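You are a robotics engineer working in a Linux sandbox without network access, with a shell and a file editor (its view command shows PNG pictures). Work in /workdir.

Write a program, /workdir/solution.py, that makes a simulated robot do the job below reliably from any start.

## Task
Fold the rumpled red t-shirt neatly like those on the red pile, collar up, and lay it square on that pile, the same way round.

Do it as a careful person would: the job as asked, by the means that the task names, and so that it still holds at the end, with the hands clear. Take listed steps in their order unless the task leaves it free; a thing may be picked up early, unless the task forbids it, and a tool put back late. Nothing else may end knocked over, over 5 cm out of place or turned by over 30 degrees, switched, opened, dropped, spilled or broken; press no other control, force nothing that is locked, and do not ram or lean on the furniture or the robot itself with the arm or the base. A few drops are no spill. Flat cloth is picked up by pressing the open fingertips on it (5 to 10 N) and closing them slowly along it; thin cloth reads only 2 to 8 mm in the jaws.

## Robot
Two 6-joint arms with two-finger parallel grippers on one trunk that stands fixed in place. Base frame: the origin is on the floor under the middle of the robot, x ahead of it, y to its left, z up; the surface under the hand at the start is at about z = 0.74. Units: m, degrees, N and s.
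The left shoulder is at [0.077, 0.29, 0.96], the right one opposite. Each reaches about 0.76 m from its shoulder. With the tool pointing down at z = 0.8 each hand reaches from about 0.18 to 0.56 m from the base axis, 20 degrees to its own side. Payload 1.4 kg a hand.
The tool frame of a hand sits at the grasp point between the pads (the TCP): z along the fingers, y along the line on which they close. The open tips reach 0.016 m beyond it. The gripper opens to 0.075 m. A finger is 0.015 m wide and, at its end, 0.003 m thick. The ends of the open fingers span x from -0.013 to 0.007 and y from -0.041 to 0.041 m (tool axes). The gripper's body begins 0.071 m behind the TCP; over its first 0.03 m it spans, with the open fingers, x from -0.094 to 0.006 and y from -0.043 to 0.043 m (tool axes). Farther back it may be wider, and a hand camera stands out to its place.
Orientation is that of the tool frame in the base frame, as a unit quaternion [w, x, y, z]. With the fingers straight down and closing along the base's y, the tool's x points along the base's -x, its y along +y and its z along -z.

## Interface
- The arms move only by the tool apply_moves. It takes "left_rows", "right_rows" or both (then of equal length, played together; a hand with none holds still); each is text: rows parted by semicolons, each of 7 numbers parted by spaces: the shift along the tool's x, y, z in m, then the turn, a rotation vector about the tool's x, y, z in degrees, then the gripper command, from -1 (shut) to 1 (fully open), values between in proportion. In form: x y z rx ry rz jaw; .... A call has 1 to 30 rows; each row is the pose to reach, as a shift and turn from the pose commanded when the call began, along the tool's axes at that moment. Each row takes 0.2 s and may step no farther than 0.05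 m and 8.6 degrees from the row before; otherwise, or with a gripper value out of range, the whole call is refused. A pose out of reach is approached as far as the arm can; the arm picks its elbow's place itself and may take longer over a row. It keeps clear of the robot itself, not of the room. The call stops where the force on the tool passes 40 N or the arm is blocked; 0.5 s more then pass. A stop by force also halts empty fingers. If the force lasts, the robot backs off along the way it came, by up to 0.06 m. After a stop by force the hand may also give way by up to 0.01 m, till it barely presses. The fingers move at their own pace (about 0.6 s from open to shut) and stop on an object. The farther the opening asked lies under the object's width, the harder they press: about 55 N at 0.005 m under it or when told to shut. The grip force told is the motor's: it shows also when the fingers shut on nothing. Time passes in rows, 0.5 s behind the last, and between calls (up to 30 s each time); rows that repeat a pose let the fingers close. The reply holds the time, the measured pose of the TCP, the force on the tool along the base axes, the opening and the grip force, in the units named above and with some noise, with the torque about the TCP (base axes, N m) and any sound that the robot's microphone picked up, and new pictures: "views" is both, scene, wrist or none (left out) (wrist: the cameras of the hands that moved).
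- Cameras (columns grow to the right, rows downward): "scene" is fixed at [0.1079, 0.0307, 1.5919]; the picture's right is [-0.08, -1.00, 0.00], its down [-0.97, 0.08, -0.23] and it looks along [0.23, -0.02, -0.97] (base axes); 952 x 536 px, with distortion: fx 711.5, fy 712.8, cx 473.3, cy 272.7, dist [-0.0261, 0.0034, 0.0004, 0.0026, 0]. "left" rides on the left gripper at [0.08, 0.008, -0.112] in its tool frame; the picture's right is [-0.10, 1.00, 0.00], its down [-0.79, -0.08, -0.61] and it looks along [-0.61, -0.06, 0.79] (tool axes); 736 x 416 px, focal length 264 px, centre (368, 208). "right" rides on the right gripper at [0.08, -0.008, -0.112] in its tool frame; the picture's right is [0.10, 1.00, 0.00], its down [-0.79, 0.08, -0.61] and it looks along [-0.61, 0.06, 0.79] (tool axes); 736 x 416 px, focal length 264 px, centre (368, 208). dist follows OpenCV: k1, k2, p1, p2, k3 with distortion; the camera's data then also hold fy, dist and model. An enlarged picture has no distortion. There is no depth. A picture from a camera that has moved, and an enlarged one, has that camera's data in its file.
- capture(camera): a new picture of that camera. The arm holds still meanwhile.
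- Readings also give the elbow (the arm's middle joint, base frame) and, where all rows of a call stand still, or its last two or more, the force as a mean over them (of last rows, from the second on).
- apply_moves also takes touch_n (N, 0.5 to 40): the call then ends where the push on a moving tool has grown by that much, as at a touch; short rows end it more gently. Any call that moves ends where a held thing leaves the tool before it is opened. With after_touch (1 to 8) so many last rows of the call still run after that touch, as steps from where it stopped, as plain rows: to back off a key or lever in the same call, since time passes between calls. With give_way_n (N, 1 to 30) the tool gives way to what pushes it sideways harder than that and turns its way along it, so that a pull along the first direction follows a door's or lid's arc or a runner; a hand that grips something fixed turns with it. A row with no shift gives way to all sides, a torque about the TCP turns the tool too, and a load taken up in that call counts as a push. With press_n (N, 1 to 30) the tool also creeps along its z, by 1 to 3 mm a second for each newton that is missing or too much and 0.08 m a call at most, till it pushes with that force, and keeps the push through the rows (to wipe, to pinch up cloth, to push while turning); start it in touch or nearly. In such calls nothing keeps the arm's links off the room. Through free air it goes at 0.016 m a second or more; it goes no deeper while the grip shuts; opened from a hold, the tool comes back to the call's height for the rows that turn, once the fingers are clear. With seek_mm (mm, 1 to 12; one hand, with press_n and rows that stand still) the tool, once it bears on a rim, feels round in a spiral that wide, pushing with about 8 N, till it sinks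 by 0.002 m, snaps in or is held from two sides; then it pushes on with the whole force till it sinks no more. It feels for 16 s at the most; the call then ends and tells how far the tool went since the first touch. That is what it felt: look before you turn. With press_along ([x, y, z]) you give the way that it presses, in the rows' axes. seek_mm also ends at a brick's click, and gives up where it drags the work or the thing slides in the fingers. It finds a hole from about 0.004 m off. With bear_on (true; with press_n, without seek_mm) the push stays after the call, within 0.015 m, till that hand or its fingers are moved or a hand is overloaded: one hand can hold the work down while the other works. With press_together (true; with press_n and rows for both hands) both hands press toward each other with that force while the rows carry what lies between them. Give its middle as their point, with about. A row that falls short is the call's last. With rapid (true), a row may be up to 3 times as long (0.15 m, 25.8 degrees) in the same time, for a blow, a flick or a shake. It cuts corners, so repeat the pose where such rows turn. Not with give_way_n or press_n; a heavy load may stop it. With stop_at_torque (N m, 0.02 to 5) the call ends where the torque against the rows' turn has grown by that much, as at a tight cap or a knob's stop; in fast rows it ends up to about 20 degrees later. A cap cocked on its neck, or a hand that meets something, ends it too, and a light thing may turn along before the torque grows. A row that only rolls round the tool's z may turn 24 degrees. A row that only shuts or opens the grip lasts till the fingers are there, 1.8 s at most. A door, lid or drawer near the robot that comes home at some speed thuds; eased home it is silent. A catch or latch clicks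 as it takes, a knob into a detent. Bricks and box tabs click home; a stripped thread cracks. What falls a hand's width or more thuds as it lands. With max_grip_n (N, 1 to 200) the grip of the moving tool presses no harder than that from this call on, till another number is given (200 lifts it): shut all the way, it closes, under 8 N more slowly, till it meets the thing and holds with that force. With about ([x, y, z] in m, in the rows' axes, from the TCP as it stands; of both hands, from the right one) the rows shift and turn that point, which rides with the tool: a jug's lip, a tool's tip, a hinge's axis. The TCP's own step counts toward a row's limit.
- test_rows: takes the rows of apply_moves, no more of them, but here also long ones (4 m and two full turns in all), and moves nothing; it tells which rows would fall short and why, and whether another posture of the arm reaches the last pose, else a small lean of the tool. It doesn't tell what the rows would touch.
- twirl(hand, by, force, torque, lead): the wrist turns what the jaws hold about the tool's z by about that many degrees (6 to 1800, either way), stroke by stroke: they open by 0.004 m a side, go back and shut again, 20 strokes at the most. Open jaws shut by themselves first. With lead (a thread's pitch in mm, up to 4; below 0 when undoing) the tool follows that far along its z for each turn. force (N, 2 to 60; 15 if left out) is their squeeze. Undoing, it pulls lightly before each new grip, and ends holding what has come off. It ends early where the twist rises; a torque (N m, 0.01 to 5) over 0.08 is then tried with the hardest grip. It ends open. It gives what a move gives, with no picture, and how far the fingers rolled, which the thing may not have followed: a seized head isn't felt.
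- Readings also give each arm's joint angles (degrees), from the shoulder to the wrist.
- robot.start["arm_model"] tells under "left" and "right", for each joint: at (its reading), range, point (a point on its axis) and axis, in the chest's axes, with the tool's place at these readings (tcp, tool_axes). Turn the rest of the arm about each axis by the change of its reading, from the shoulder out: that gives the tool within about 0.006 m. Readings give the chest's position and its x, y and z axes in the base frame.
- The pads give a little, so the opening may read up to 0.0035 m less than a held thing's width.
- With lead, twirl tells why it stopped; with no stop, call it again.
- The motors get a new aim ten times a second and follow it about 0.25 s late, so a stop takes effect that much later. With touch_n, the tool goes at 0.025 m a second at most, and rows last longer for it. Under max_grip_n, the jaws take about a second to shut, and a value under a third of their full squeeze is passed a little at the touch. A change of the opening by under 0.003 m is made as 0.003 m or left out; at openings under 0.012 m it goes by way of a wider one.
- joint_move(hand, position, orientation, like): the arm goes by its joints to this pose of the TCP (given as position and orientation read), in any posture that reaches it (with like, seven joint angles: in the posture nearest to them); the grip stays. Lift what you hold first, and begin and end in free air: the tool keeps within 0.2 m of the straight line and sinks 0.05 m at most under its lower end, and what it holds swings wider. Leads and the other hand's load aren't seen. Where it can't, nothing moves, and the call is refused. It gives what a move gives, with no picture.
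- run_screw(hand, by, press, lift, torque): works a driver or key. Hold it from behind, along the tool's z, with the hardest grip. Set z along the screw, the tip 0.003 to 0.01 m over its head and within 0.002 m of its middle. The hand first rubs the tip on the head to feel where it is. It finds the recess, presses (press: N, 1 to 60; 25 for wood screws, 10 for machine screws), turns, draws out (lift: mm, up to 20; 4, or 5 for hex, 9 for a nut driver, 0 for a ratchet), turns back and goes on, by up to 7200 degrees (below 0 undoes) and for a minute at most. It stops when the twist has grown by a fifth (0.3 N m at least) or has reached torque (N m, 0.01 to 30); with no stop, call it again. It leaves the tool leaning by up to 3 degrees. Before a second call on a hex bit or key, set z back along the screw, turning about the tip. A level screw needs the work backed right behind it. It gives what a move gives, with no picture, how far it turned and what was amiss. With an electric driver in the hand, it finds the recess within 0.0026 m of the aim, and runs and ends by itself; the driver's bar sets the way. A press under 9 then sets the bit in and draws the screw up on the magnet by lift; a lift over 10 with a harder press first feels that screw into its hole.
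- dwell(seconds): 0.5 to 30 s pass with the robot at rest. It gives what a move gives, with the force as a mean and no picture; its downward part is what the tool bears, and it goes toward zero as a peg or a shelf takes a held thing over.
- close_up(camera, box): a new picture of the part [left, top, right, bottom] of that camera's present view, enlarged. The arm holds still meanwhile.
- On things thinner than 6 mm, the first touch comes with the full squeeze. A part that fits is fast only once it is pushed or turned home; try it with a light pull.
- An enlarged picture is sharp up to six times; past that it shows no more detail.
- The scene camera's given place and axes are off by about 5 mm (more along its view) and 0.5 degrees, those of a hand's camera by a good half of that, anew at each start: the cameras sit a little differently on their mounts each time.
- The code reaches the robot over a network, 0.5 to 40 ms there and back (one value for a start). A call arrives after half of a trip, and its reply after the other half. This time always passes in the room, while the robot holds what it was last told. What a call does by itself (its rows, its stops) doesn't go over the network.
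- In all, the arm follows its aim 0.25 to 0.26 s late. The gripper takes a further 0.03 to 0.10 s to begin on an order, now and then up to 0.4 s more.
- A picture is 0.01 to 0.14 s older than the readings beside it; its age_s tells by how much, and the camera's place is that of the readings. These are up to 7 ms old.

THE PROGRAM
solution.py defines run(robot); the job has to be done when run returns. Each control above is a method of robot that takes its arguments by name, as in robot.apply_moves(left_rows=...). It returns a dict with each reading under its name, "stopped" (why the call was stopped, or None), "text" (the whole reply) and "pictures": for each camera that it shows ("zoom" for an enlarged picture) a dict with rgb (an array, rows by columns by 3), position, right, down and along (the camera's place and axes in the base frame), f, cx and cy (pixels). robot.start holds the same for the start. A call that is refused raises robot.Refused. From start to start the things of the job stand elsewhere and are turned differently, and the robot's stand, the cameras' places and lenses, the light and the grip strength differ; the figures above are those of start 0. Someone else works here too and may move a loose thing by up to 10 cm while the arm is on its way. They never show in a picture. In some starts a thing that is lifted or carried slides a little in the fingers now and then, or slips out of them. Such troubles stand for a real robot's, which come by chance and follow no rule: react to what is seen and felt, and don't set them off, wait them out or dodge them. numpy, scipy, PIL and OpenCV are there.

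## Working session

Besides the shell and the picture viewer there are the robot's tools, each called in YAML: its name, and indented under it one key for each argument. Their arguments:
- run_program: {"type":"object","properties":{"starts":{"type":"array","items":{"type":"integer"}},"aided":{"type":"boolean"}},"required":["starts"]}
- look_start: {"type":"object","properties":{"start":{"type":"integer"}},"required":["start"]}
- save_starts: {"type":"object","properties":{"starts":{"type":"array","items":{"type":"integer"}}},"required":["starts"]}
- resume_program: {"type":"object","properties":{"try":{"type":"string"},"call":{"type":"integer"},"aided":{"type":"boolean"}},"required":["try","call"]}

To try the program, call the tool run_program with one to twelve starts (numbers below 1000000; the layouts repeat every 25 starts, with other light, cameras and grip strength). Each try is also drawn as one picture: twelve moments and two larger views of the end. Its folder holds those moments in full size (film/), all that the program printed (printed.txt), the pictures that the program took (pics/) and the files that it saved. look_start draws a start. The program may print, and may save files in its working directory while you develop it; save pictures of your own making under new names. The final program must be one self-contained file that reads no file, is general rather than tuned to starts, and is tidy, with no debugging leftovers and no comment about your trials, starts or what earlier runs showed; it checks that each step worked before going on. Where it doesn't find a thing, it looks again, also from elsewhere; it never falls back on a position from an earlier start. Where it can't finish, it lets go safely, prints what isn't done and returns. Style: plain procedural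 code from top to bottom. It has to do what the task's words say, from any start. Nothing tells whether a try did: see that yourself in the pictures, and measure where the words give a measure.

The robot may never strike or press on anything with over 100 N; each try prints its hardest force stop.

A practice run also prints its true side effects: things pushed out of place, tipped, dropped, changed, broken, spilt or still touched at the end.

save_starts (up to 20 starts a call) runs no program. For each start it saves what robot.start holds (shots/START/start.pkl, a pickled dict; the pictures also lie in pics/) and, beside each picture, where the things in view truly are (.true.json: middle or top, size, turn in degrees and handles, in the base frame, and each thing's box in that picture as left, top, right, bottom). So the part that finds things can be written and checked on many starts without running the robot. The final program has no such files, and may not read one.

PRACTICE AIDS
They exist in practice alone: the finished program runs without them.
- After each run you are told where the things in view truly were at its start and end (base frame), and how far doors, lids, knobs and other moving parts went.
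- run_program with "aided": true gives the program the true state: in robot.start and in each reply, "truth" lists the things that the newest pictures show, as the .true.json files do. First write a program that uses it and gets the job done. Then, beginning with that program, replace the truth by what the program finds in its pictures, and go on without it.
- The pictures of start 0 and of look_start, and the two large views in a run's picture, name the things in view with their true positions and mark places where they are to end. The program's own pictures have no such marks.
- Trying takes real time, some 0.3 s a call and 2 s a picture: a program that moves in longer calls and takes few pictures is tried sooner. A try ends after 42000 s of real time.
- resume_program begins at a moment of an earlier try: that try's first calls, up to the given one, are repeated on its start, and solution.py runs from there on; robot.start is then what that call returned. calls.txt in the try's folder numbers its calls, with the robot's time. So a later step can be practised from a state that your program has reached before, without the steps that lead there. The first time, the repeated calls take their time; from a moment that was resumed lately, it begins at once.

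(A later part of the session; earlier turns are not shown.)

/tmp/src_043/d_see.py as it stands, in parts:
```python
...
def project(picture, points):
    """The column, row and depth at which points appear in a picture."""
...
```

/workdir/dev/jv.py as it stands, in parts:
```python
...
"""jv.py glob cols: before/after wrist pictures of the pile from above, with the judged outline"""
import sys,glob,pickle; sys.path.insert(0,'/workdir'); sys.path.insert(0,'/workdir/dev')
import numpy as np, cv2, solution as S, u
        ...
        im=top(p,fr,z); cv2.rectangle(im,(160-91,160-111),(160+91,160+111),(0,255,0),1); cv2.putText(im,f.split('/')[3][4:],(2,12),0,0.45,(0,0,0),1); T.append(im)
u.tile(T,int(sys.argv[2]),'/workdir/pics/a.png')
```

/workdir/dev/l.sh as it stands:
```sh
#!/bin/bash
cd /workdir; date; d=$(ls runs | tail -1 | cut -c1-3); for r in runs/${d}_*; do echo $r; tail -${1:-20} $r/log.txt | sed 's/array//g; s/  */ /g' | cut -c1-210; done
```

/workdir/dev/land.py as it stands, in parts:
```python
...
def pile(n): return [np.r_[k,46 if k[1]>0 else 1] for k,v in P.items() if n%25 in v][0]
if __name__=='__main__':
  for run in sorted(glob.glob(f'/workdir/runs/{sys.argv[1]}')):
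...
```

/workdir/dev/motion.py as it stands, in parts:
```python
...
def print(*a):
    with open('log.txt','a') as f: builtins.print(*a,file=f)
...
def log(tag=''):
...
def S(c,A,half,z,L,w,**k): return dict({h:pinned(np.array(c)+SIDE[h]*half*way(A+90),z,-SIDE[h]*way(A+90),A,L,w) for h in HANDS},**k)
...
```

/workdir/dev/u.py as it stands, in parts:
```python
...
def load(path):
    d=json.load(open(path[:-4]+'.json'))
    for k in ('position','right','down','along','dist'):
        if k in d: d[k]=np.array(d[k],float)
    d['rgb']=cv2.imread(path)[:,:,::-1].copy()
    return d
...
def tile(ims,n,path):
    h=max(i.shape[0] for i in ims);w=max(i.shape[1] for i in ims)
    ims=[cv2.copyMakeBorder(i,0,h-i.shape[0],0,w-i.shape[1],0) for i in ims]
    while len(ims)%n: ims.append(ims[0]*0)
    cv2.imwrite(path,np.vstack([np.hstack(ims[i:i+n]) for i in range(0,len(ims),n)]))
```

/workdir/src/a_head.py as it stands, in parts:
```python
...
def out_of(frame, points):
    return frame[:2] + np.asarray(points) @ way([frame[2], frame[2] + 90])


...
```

```bash
cd /workdir; cat > dev/sv.py <<'E'
#!/usr/bin/env python3
"""sv.py cols run:pic:x,y,heading ... : scene pictures from above around a frame"""
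import sys,glob; sys.path.insert(0,'/workdir'); sys.path.insert(0,'/workdir/dev')
import numpy as np, cv2, solution as S, u
def top(p,fr,z=0.008,h=500,w=300,res=0.001):
    g=np.stack(np.meshgrid((h/2-np.arange(h))*res-0.03,(w/2-np.arange(w))*res,indexing='ij'),-1)
    c,r,_=S.project(p,np.dstack([S.out_of(fr,g),np.full((h,w),S.TABLE+z)]))
    return cv2.remap(p['rgb'],c.astype(np.float32),r.astype(np.float32),cv2.INTER_CUBIC)[...,::-1].copy()
if __name__=='__main__':
  T=[]
  for a in sys.argv[2:]:
    run,pic,fr=a.split(':'); p=u.load(glob.glob(f'/workdir/runs/{run}/pics/{pic}_scene.png')[0])
    im=top(p,np.array(fr.split(','),float)); im=cv2.convertScaleAbs(im,alpha=170/np.median(im[220:330,110:190,2])); cv2.putText(im,run[-3:]+':'+pic,(2,14),0,0.5,(0,0,0),1); T.append(im)
  u.tile(T,int(sys.argv[1]),'/workdir/pics/a.png')
E
chmod +x dev/sv.py; dev/sv.py 5 '044*700:081:.433,.095,61' '044*808:093:.496,-.037,8' '044*809:106:.451,.231,-46' '044*809:134:.467,.222,-42' '044*813:110:.403,.049,-52' '044*813:126:.425,.086,-60' '044*901:096:.467,.042,18' '044*901:112:.461,.102,24' "044*905:$(ls runs/044_start905/pics | grep scene | sed -n 8p | cut -c1-3):.518,.003,13.6"; for s in 813 809; do awk '/SIDES/{p=1} p{print} p&&/strip\?/{exit}' runs/044_start$s/log.txt | sed 's/array//g' | dev/f 200; done
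```

```text
[1996|102.8] SIDES [.417 .138 -4.263] {'left': ([.196 .089]) 'right': ([.57  .055])} 5.837503658147414 .075
[1996|102.8] plan [.383 .072 84.716] -> [.345 .04 37.5] side 1 cost 2.7
[1996|102.8] stance {'left': ([-4 -20 1]) 'right': ([11 34 7])} [(4 2) (38 36) (43 35) (73 64)]
[2005|107.1] |l [.194 .087 .801] [-4 -. -.] e=[. -1 1] F=[-.2 .3 1.9] w=.031 |r [.568 .054 .8] [10 40 10] e=[. 1 .] F=[.8 1.4 2.7] w=.0313 
[2006|107.1] register left offset [.005 -.009 .004] [1.3 2.9 4.9] fit .54
[2007|107.1] register right offset [.001 -.005 .002] [2.6 .1 -1.5] fit 1.0
[2010|108.3] |l [.2 .084 .79] [-4 -20 1] e=[1 -. -.] F=[-4.4 2.6 1.8] w=.031 |r [.566 .049 .79] [11 34 7] e=[. -. -.] F=[-10.2 -7.7 .9] w=.0313 
[2063|110.4] |l [.197 .085 .743] [-4 -20 1] e=[-2 . 1] F=[2.5 -2.2 1.5] w=.028 |r [.568 .05 .745] [10 35 7] e=[3 1 3] F=[8.2 6.8 .9] w=.0283 
[2096|111.7] |l [.196 .085 .742] [-4 -21 2] e=[-4 1 3] F=[-1.8 .3 5.7] w=.0278 |r [.569 .051 .744] [10 35 7] e=[3 2 4] F=[-7.6 -6.1 3.0] w=.0283 
[2157|113.3] |r [.572 .052 .744] [11 36 7] e=[6 3 6] F=[7.5 6.7 1.9] w=.0282 
[2208|114.9] |l [.193 .085 .742] [-4 -22 1] e=[-6 1 5] F=[3.0 -3.7 4.5] w=.0283 
[2254|116.0] |l [.191 .084 .742] [-4 -22 1] e=[-7 -. 4] F=[3.6 -1.1 2.4] w=.0022 |r [.57 .051 .744] [10 36 7] e=[6 3 5] F=[-1.9 -.9 2.3] w=.0019 
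[2270|116.8] |l [.198 .084 .765] [-4 -20 1] e=[-2 -1 -.] F=[1.5 -2.1 -2.8] w=.0022 |r [.566 .048 .763] [11 34 6] e=[-. -1 -2] F=[4.3 4.3 -2.4] w=.0019 
[2287|117.9] |l [.199 .084 .765] [-4 -20 1] e=[-. -. -1] F=[2.3 -2.5 -1.7] w=.0301 |r [.566 .049 .765] [11 34 6] e=[1 -. -1] F=[.0 1.2 -1.7] w=.0299 
[2309|119.2] |l [.199 .084 .743] [-4 -20 1] e=[-1 -. 1] F=[-.3 -.1 3.5] w=.0301 |r [.567 .049 .744] [10 35 7] e=[1 . 2] F=[-4.4 -3.3 2.9] w=.0299 
[2336|119.9] |l [.198 .084 .742] [-4 -20 1] e=[-2 -. 3] F=[1.2 -1.7 4.0] w=.0301 |r [.567 .05 .744] [10 35 7] e=[2 1 4] F=[-4.5 -3.4 2.7] w=.0299 
[2363|120.6] |l [.196 .085 .742] [-4 -21 1] e=[-4 . 4] F=[.6 -.5 7.1] w=.0301 |r [.569 .052 .744] [10 35 7] e=[4 3 6] F=[-9.0 -6.9 4.8] w=.0299 
[2413|121.8] |l [.193 .084 .743] [-4 -21 1] e=[-5 -1 4] F=[3.8 -2.6 1.2] w=.0028 |r [.569 .052 .743] [10 36 7] e=[5 3 4] F=[-7.4 -6.2 2.6] w=.0034 
[2444|122.6] |l [.199 .084 .764] [-4 -20 2] e=[-1 -1 -1] F=[.3 -.1 -1.6] w=.0028 |r [.566 .049 .764] [11 34 6] e=[. -. -1] F=[11.1 9.2 -2.1] w=.0034 
[2538|125.9] |l [.223 .172 1.085] [-69 21 -31] e=[4 -4 3] F=[1.1 -3.2 2.1] w=.0028 |r [.445 -.121 1.083] [-37 19 20] e=[-4 3 -2] F=[.0 2.6 -1.2] w=.0032 
[2648|130.6] |l [.235 .178 .755] [-51 . -1] e=[1 -3 -1] F=[-.7 .4 1.8] w=.0028 |r [.457 -.109 .793] [-36 . .] e=[-1 1 -.] F=[9.2 3.8 -2.5] w=.0032 
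[2688|134.3] |l [.199 .561 .959] [-8 . .] e=[-1 1 -1] F=[-3.0 -5.9 -2.0] w=.0337 |r [.141 -.582 .961] [-36 -. -.] e=[1 -2 1] F=[-1.7 3.7 -2.8] w=.0342 
[2690|134.3] strip? [.403 .049 -52.456] [.398 .046 -57.858] widths [.117 .124 .128 .15 .15 .151 .147 .151 .15 .149 .15 .142 .108] ends [-.239 .172] neck [.147 -.008] []
[1820|100.8] SIDES [.429 .243 -27.741] {'left': ([.204 .277]) 'right': ([.545 .113])} 4.849914367969316 .075
[1820|100.8] plan [.375 .195 64.346] -> [.39 .22 45] side 1 cost 9.7
[1820|100.8] stance {'left': ([-28 -18 9]) 'right': ([17 38 12])} [(8 7) (52 50) (67 65) (208 108)]
[1829|105.3] |l [.201 .277 .801] [-28 -10 .] e=[-3 . 1] F=[.2 -.1 1.5] w=.0307 |r [.544 .115 .802] [10 30 30] e=[-. 2 2] F=[-4.3 -2.5 2.5] w=.0314 
[1830|105.3] register left offset [-.006 .002 -.001] [-.4 -2.8 1.2] fit .89
[1831|105.3] register right offset [.001 . .001] [-1 -.2 .7] fit .88
[1834|106.7] |l [.201 .277 .789] [-28 -17 9] e=[. -. -1] F=[-2.2 .8 1.0] w=.0307 |r [.54 .113 .791] [17 38 12] e=[. 2 1] F=[7.0 6.7 -.2] w=.0314 
[1877|108.6] |l [.194 .279 .749] [-28 -20 10] e=[-7 2 7] F=[.1 -1.4 10.6] w=.0277 |r [.544 .116 .747] [17 39 13] e=[4 4 5] F=[5.0 4.7 1.9] w=.0283 
[1911|109.8] |r [.544 .116 .746] [17 39 13] e=[4 4 6] F=[.8 .8 4.6] w=.0285 
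[1964|110.9] |l [.19 .28 .748] [-28 -20 10] e=[-9 2 5] F=[-2.4 .3 6.6] w=.0026 |r [.543 .117 .747] [17 39 13] e=[5 5 6] F=[.3 -.2 1.9] w=.0021 
[2027|112.2] |l [.2 .277 .763] [-28 -17 9] e=[-1 -. -2] F=[1.9 .5 -1.4] w=.0018 |r [.54 .113 .764] [17 38 12] e=[-. 1 -1] F=[4.1 3.7 -2.0] w=.0019 
[2072|113.3] |l [.2 .277 .766] [-28 -18 9] e=[-. -. .] F=[.3 .2 -2.1] w=.0298 |r [.539 .112 .763] [17 38 12] e=[-1 -. -3] F=[.8 -.5 -1.5] w=.0301 
[2095|114.6] |l [.194 .28 .748] [-28 -20 10] e=[-7 3 6] F=[1.7 -.6 13.1] w=.0296 |r [.542 .115 .746] [17 39 12] e=[2 3 4] F=[-.6 -.9 3.9] w=.0301 
[2147|115.7] |l [.19 .28 .748] [-28 -20 10] e=[-9 2 5] F=[.6 -.3 1.6] w=.0022 |r [.541 .118 .747] [17 39 13] e=[3 6 4] F=[3.9 4.0 1.6] w=.0026 
[2178|116.5] |l [.201 .276 .764] [-28 -18 9] e=[1 -1 -1] F=[.8 1.3 -2.4] w=.0022 |r [.538 .112 .763] [17 38 12] e=[-1 . -2] F=[4.4 4.7 -4.0] w=.0026 
[2214|117.6] |l [.2 .277 .765] [-28 -18 9] e=[-1 -1 -1] F=[2.1 -.3 -3.8] w=.0302 |r [.539 .111 .764] [17 38 12] e=[-1 -. -2] F=[6.7 6.6 -1.6] w=.0306 
[2250|118.9] |l [.197 .279 .748] [-28 -19 10] e=[-4 1 6] F=[1.1 -.7 12.7] w=.0302 |r [.542 .114 .746] [17 39 13] e=[2 2 4] F=[-5.5 -5.6 3.8] w=.0304 
[2279|120.0] |l [.192 .279 .748] [-28 -20 10] e=[-7 1 5] F=[3.4 -1.6 5.5] w=.0027 |r [.541 .116 .747] [17 39 13] e=[4 4 4] F=[-4.1 -4.3 1.3] w=.0022 
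[2305|120.7] |l [.201 .277 .765] [-28 -18 9] e=[-. -. .] F=[3.4 .1 -3.0] w=.0027 |r [.539 .113 .763] [17 38 12] e=[-1 1 -2] F=[-6.0 -6.1 -1.8] w=.0022 
[2396|123.5] |l [.24 .347 1.09] [-54 40 -.] e=[1 -1 -2] F=[.5 -.3 1.4] w=.0026 |r [.51 .077 1.086] [-14 49 21] e=[-4 3 -2] F=[-3.5 -2.0 -4.8] w=.0022 
[2420|124.3] |l [.236 .351 1.092] [-55 41 -1] e=[3 -4 1] F=[.9 -3.3 -4.9] w=.0026 |r [.514 .073 1.087] [-14 49 22] e=[-7 7 -1] F=[-2.9 -.1 -.7] w=.0022 
[2542|129.0] |l [.251 .358 .764] [-47 1 -1] e=[3 -2 .] F=[.7 -.7 2.6] w=.0026 |r [.525 .086 .763] [-6 20 21] e=[-1 4 2] F=[-7.9 -3.9 1.2] w=.0022 
[2577|133.5] |l [.199 .56 .961] [-8 . .] e=[-1 -. 1] F=[-2.0 -2.7 -1.5] w=.0336 |r [.136 -.585 .953] [-6 . -.] e=[-4 -5 -7] F=[-1.3 2.1 -2.5] w=.0342 
[2579|133.5] strip? [.451 .231 -46.373] [.46 .24 -45.746] widths [.132 .141 .152 .149 .152 .158 .165 .17 .169 .172 .172 .169 .169] ends [-.24 .188] neck [.163 .02] []
```

View /workdir/pics/a.png

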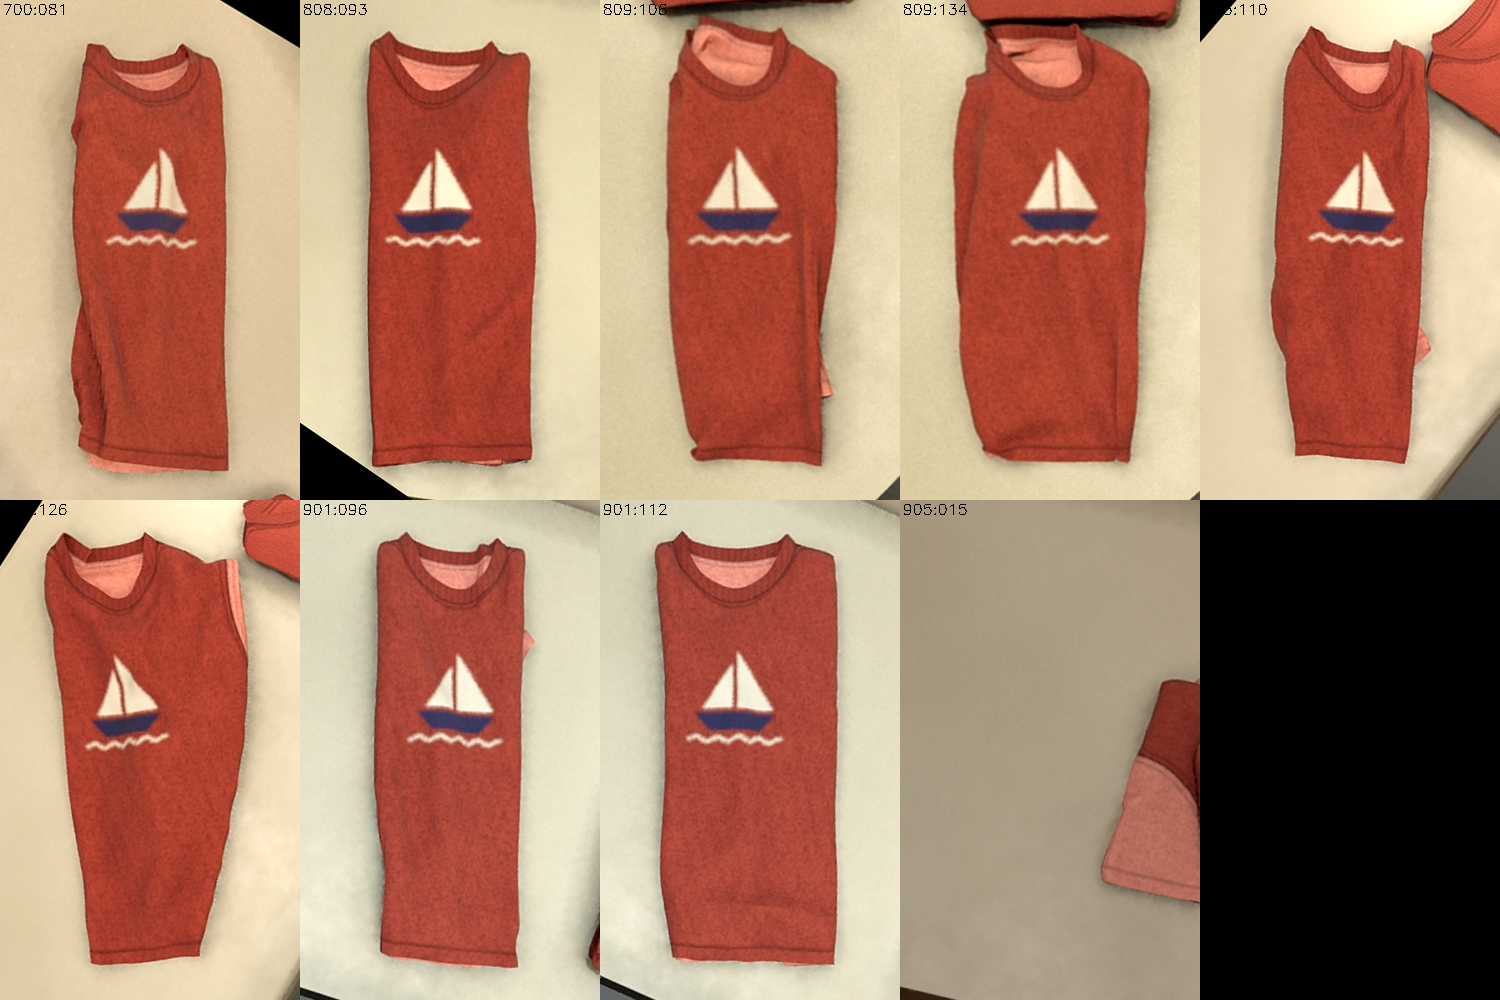

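```bash
cd /workdir; cat > dev/pin.py <<'E'
#!/usr/bin/env python3
"""pin.py glob: per step and hand, each pinch: opening>jaw width after lift (lean, e_z at press)"""
import sys,glob,re,numpy as np
for d in sorted(glob.glob('/workdir/runs/'+sys.argv[1])):
    step=None; out=[]; op={}; st={}; 
    for l in open(d+'/log.txt'):
        m=re.search(r'\] (OPEN|CUFFS|HEM|SIDES|ONTO|TAKE|UNDO|SHAKE)',l)
        if m: step=m[1]; out.append([step,{'l':[],'r':[]}]); st={}
        for h,p,a,e,F,w in re.findall(r'\|([lr]) \[(.*?)\] \[(.*?)\] e=\[(.*?)\] F=\[(.*?)\] w=([\d.]+)',l):
            w=float(w); z=float(p.split()[2]); a=np.array(a.split(),float); e=np.array(e.split(),float); F=np.array(F.split(','),float)
            if not out: continue
            if w>0.02 and z<0.76: st[h]=(w,np.hypot(a[1],a[2]),e[2],F[2])
            elif w<0.02 and h in st and z>0.757: s=st.pop(h); out[-1][1][h].append(f'{s[0]*1000:.0f}>{w*1000:.1f}(L{s[1]:.0f} F{s[3]:.0f})')
    for s,v in out:
        if re.match(sys.argv[2],s) and (v['l'] or v['r']): print(d[-3:],s,'l:',*v['l'],'  r:',*v['r'])
E
chmod +x dev/pin.py; dev/pin.py '04[34]_*' SIDES; dev/pin.py '04[34]_*' HEM;  dev/pin.py '04[34]_*' ONTO
```

```text
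300 SIDES l: 30>3.0(L36 F6)   r: 31>3.3(L16 F9)
302 SIDES l: 30>3.2(L41 F6)   r: 30>2.6(L10 F7) 30>3.5(L10 F8)
309 SIDES l: 30>0.0(L16 F15) 30>1.9(L15 F13) 30>3.4(L16 F14)   r: 28>2.5(L42 F2) 30>2.2(L41 F4) 30>2.2(L41 F6)
401 SIDES l: 30>3.2(L36 F4)   r: 30>2.2(L16 F5) 30>3.5(L16 F6)
405 SIDES l: 31>3.6(L43 F8)   r: 30>3.0(L10 F8)
411 SIDES l: 30>3.3(L31 F5)   r: 31>0.0(L9 F1) 30>0.0(L9 F3) 30>0.0(L10 F2)
411 SIDES l: 29>3.6(L31 F4)   r: 30>3.0(L10 F4)
504 SIDES l: 31>3.8(L42 F7)   r: 30>2.3(L5 F7) 30>3.2(L5 F7)
512 SIDES l: 30>3.2(L31 F6)   r: 30>2.7(L10 F6) 30>3.5(L10 F6)
513 SIDES l: 30>3.2(L36 F5)   r: 29>0.0(L15 F7) 30>0.0(L15 F8) 30>2.3(L15 F6)
608 SIDES l: 30>3.4(L41 F5)   r: 28>3.4(L10 F8)
615 SIDES l: 29>2.4(L25 F5) 30>3.2(L25 F5)   r: 28>3.6(L16 F6)
621 SIDES l: 29>2.0(L30 F4) 30>3.7(L30 F4)   r: 28>2.5(L15 F8) 30>3.8(L15 F7)
700 SIDES l: 30>3.1(L42 F6)   r: 30>3.1(L16 F9)
808 SIDES l: 28>2.7(L41 F4) 30>3.4(L41 F4)   r: 28>3.4(L10 F7) 75>0.0(L29 F5)
809 SIDES l: 28>1.8(L22 F11) 30>2.2(L22 F13) 30>2.7(L21 F13)   r: 28>1.9(L41 F5) 30>2.6(L41 F4) 30>2.2(L41 F4)
809 SIDES l: 31>2.2(L6 F14) 30>2.6(L6 F13) 29>3.0(L6 F12)   r: 31>2.1(L41 F6) 30>2.6(L40 F5) 29>2.6(L40 F4)
809 SIDES l: 31>2.7(L5 F10) 30>2.6(L5 F16) 29>2.4(L5 F13)   r: 31>2.7(L36 F5) 30>2.7(L36 F4) 30>3.0(L36 F4)
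813 SIDES l: 28>2.2(L22 F4) 30>2.8(L21 F7)   r: 28>1.9(L37 F2) 30>3.4(L36 F5)
813 SIDES l: 31>3.0(L0 F14)   r: 28>3.7(L16 F7)
901 SIDES l: 30>3.3(L36 F3)   r: 30>3.3(L16 F6)
901 SIDES l: 31>3.7(L25 F5)   r: 28>4.4(L11 F7)
905 SIDES l: 28>2.9(L42 F7)   r: 30>2.5(L10 F7) 30>4.0(L10 F8) 74>0.0(L18 F5)
300 HEM l: 43>3.0(L0 F11)   r: 46>3.0(L0 F6)
302 HEM l: 44>2.9(L0 F8)   r: 46>3.2(L0 F8)
309 HEM l: 46>2.9(L0 F8)   r: 46>2.9(L20 F8)
401 HEM l: 45>3.2(L0 F8)   r: 45>2.2(L0 F9) 45>2.6(L0 F8) 45>2.9(L0 F8)
405 HEM l: 46>2.8(L0 F6)   r: 46>2.6(L0 F9) 44>2.2(L0 F9) 45>2.8(L0 F7)
411 HEM l: 46>2.6(L0 F7) 45>2.3(L0 F7) 45>2.3(L0 F10)   r: 46>3.0(L0 F6)
504 HEM l: 46>2.9(L0 F9)   r: 46>3.1(L0 F7)
512 HEM l: 43>2.7(L0 F8) 45>3.0(L0 F10)   r: 46>4.3(L5 F7)
513 HEM l: 46>2.9(L0 F8)   r: 46>2.5(L0 F5) 45>2.5(L0 F8) 45>2.3(L0 F7)
608 HEM l: 46>2.9(L0 F7)   r: 46>3.4(L0 F8)
615 HEM l: 45>2.4(L0 F10) 45>3.2(L0 F10)   r: 45>2.8(L0 F10)
621 HEM l: 45>3.4(L0 F9)   r: 43>2.4(L1 F10) 45>2.3(L0 F7) 45>2.3(L0 F8)
700 HEM l: 44>2.7(L0 F6) 45>2.9(L0 F7)   r: 44>2.3(L0 F9) 46>2.9(L0 F6)
808 HEM l: 45>3.0(L0 F6)   r: 46>2.9(L0 F9)
809 HEM l: 46>2.9(L5 F9)   r: 43>2.6(L10 F5) 45>2.4(L10 F5) 45>2.4(L10 F3)
813 HEM l: 46>3.0(L0 F12)   r: 45>2.5(L5 F6) 45>2.5(L6 F8) 45>2.4(L5 F5)
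901 HEM l: 44>3.0(L0 F8)   r: 44>2.2(L0 F7) 44>2.6(L0 F7) 45>2.6(L0 F7)
905 HEM l: 46>2.9(L1 F8)   r: 44>2.5(L0 F11) 45>2.9(L0 F9)
300 ONTO l: 60>5.9(L44 F12)   r: 60>5.2(L20 F8) 60>6.7(L20 F9)
302 ONTO l: 60>6.1(L43 F12)   r: 59>6.4(L20 F10)
309 ONTO l: 60>5.3(L21 F8) 60>6.5(L21 F7)   r: 60>5.6(L31 F7) 60>6.5(L31 F7)
401 ONTO l: 60>5.1(L36 F9) 60>4.8(L35 F14)   r: 60>5.8(L10 F9)
405 ONTO l: 60>6.6(L31 F16)   r: 60>6.0(L16 F9)
411 ONTO l: 59>5.9(L31 F9)   r: 60>2.0(L10 F2) 60>6.3(L10 F3)
504 ONTO l: 28>7.0(L39 F2)   r: 27>6.5(L17 F3)
512 ONTO l: 75>7.3(L37 F12)   r: 75>6.5(L16 F8)
513 ONTO l: 75>6.7(L38 F20)   r: 75>6.7(L21 F3)
608 ONTO l: 60>6.2(L37 F8)   r: 60>6.5(L21 F7)
615 ONTO l: 60>6.4(L31 F10)   r: 60>5.6(L22 F8) 60>5.2(L22 F8)
621 ONTO l: 60>6.4(L42 F10)   r: 60>7.0(L21 F11)
700 ONTO l: 75>6.8(L43 F12)   r: 75>4.3(L24 F11) 60>6.1(L24 F12)
808 ONTO l: 75>6.7(L31 F11)   r: 74>4.0(L20 F9) 60>5.0(L20 F8) 60>4.5(L20 F7)
901 ONTO l: 75>7.4(L42 F9)   r: 75>7.4(L22 F8)
905 ONTO l: 75>7.6(L37 F18)   r: 75>5.0(L28 F7) 60>6.8(L27 F4)
```

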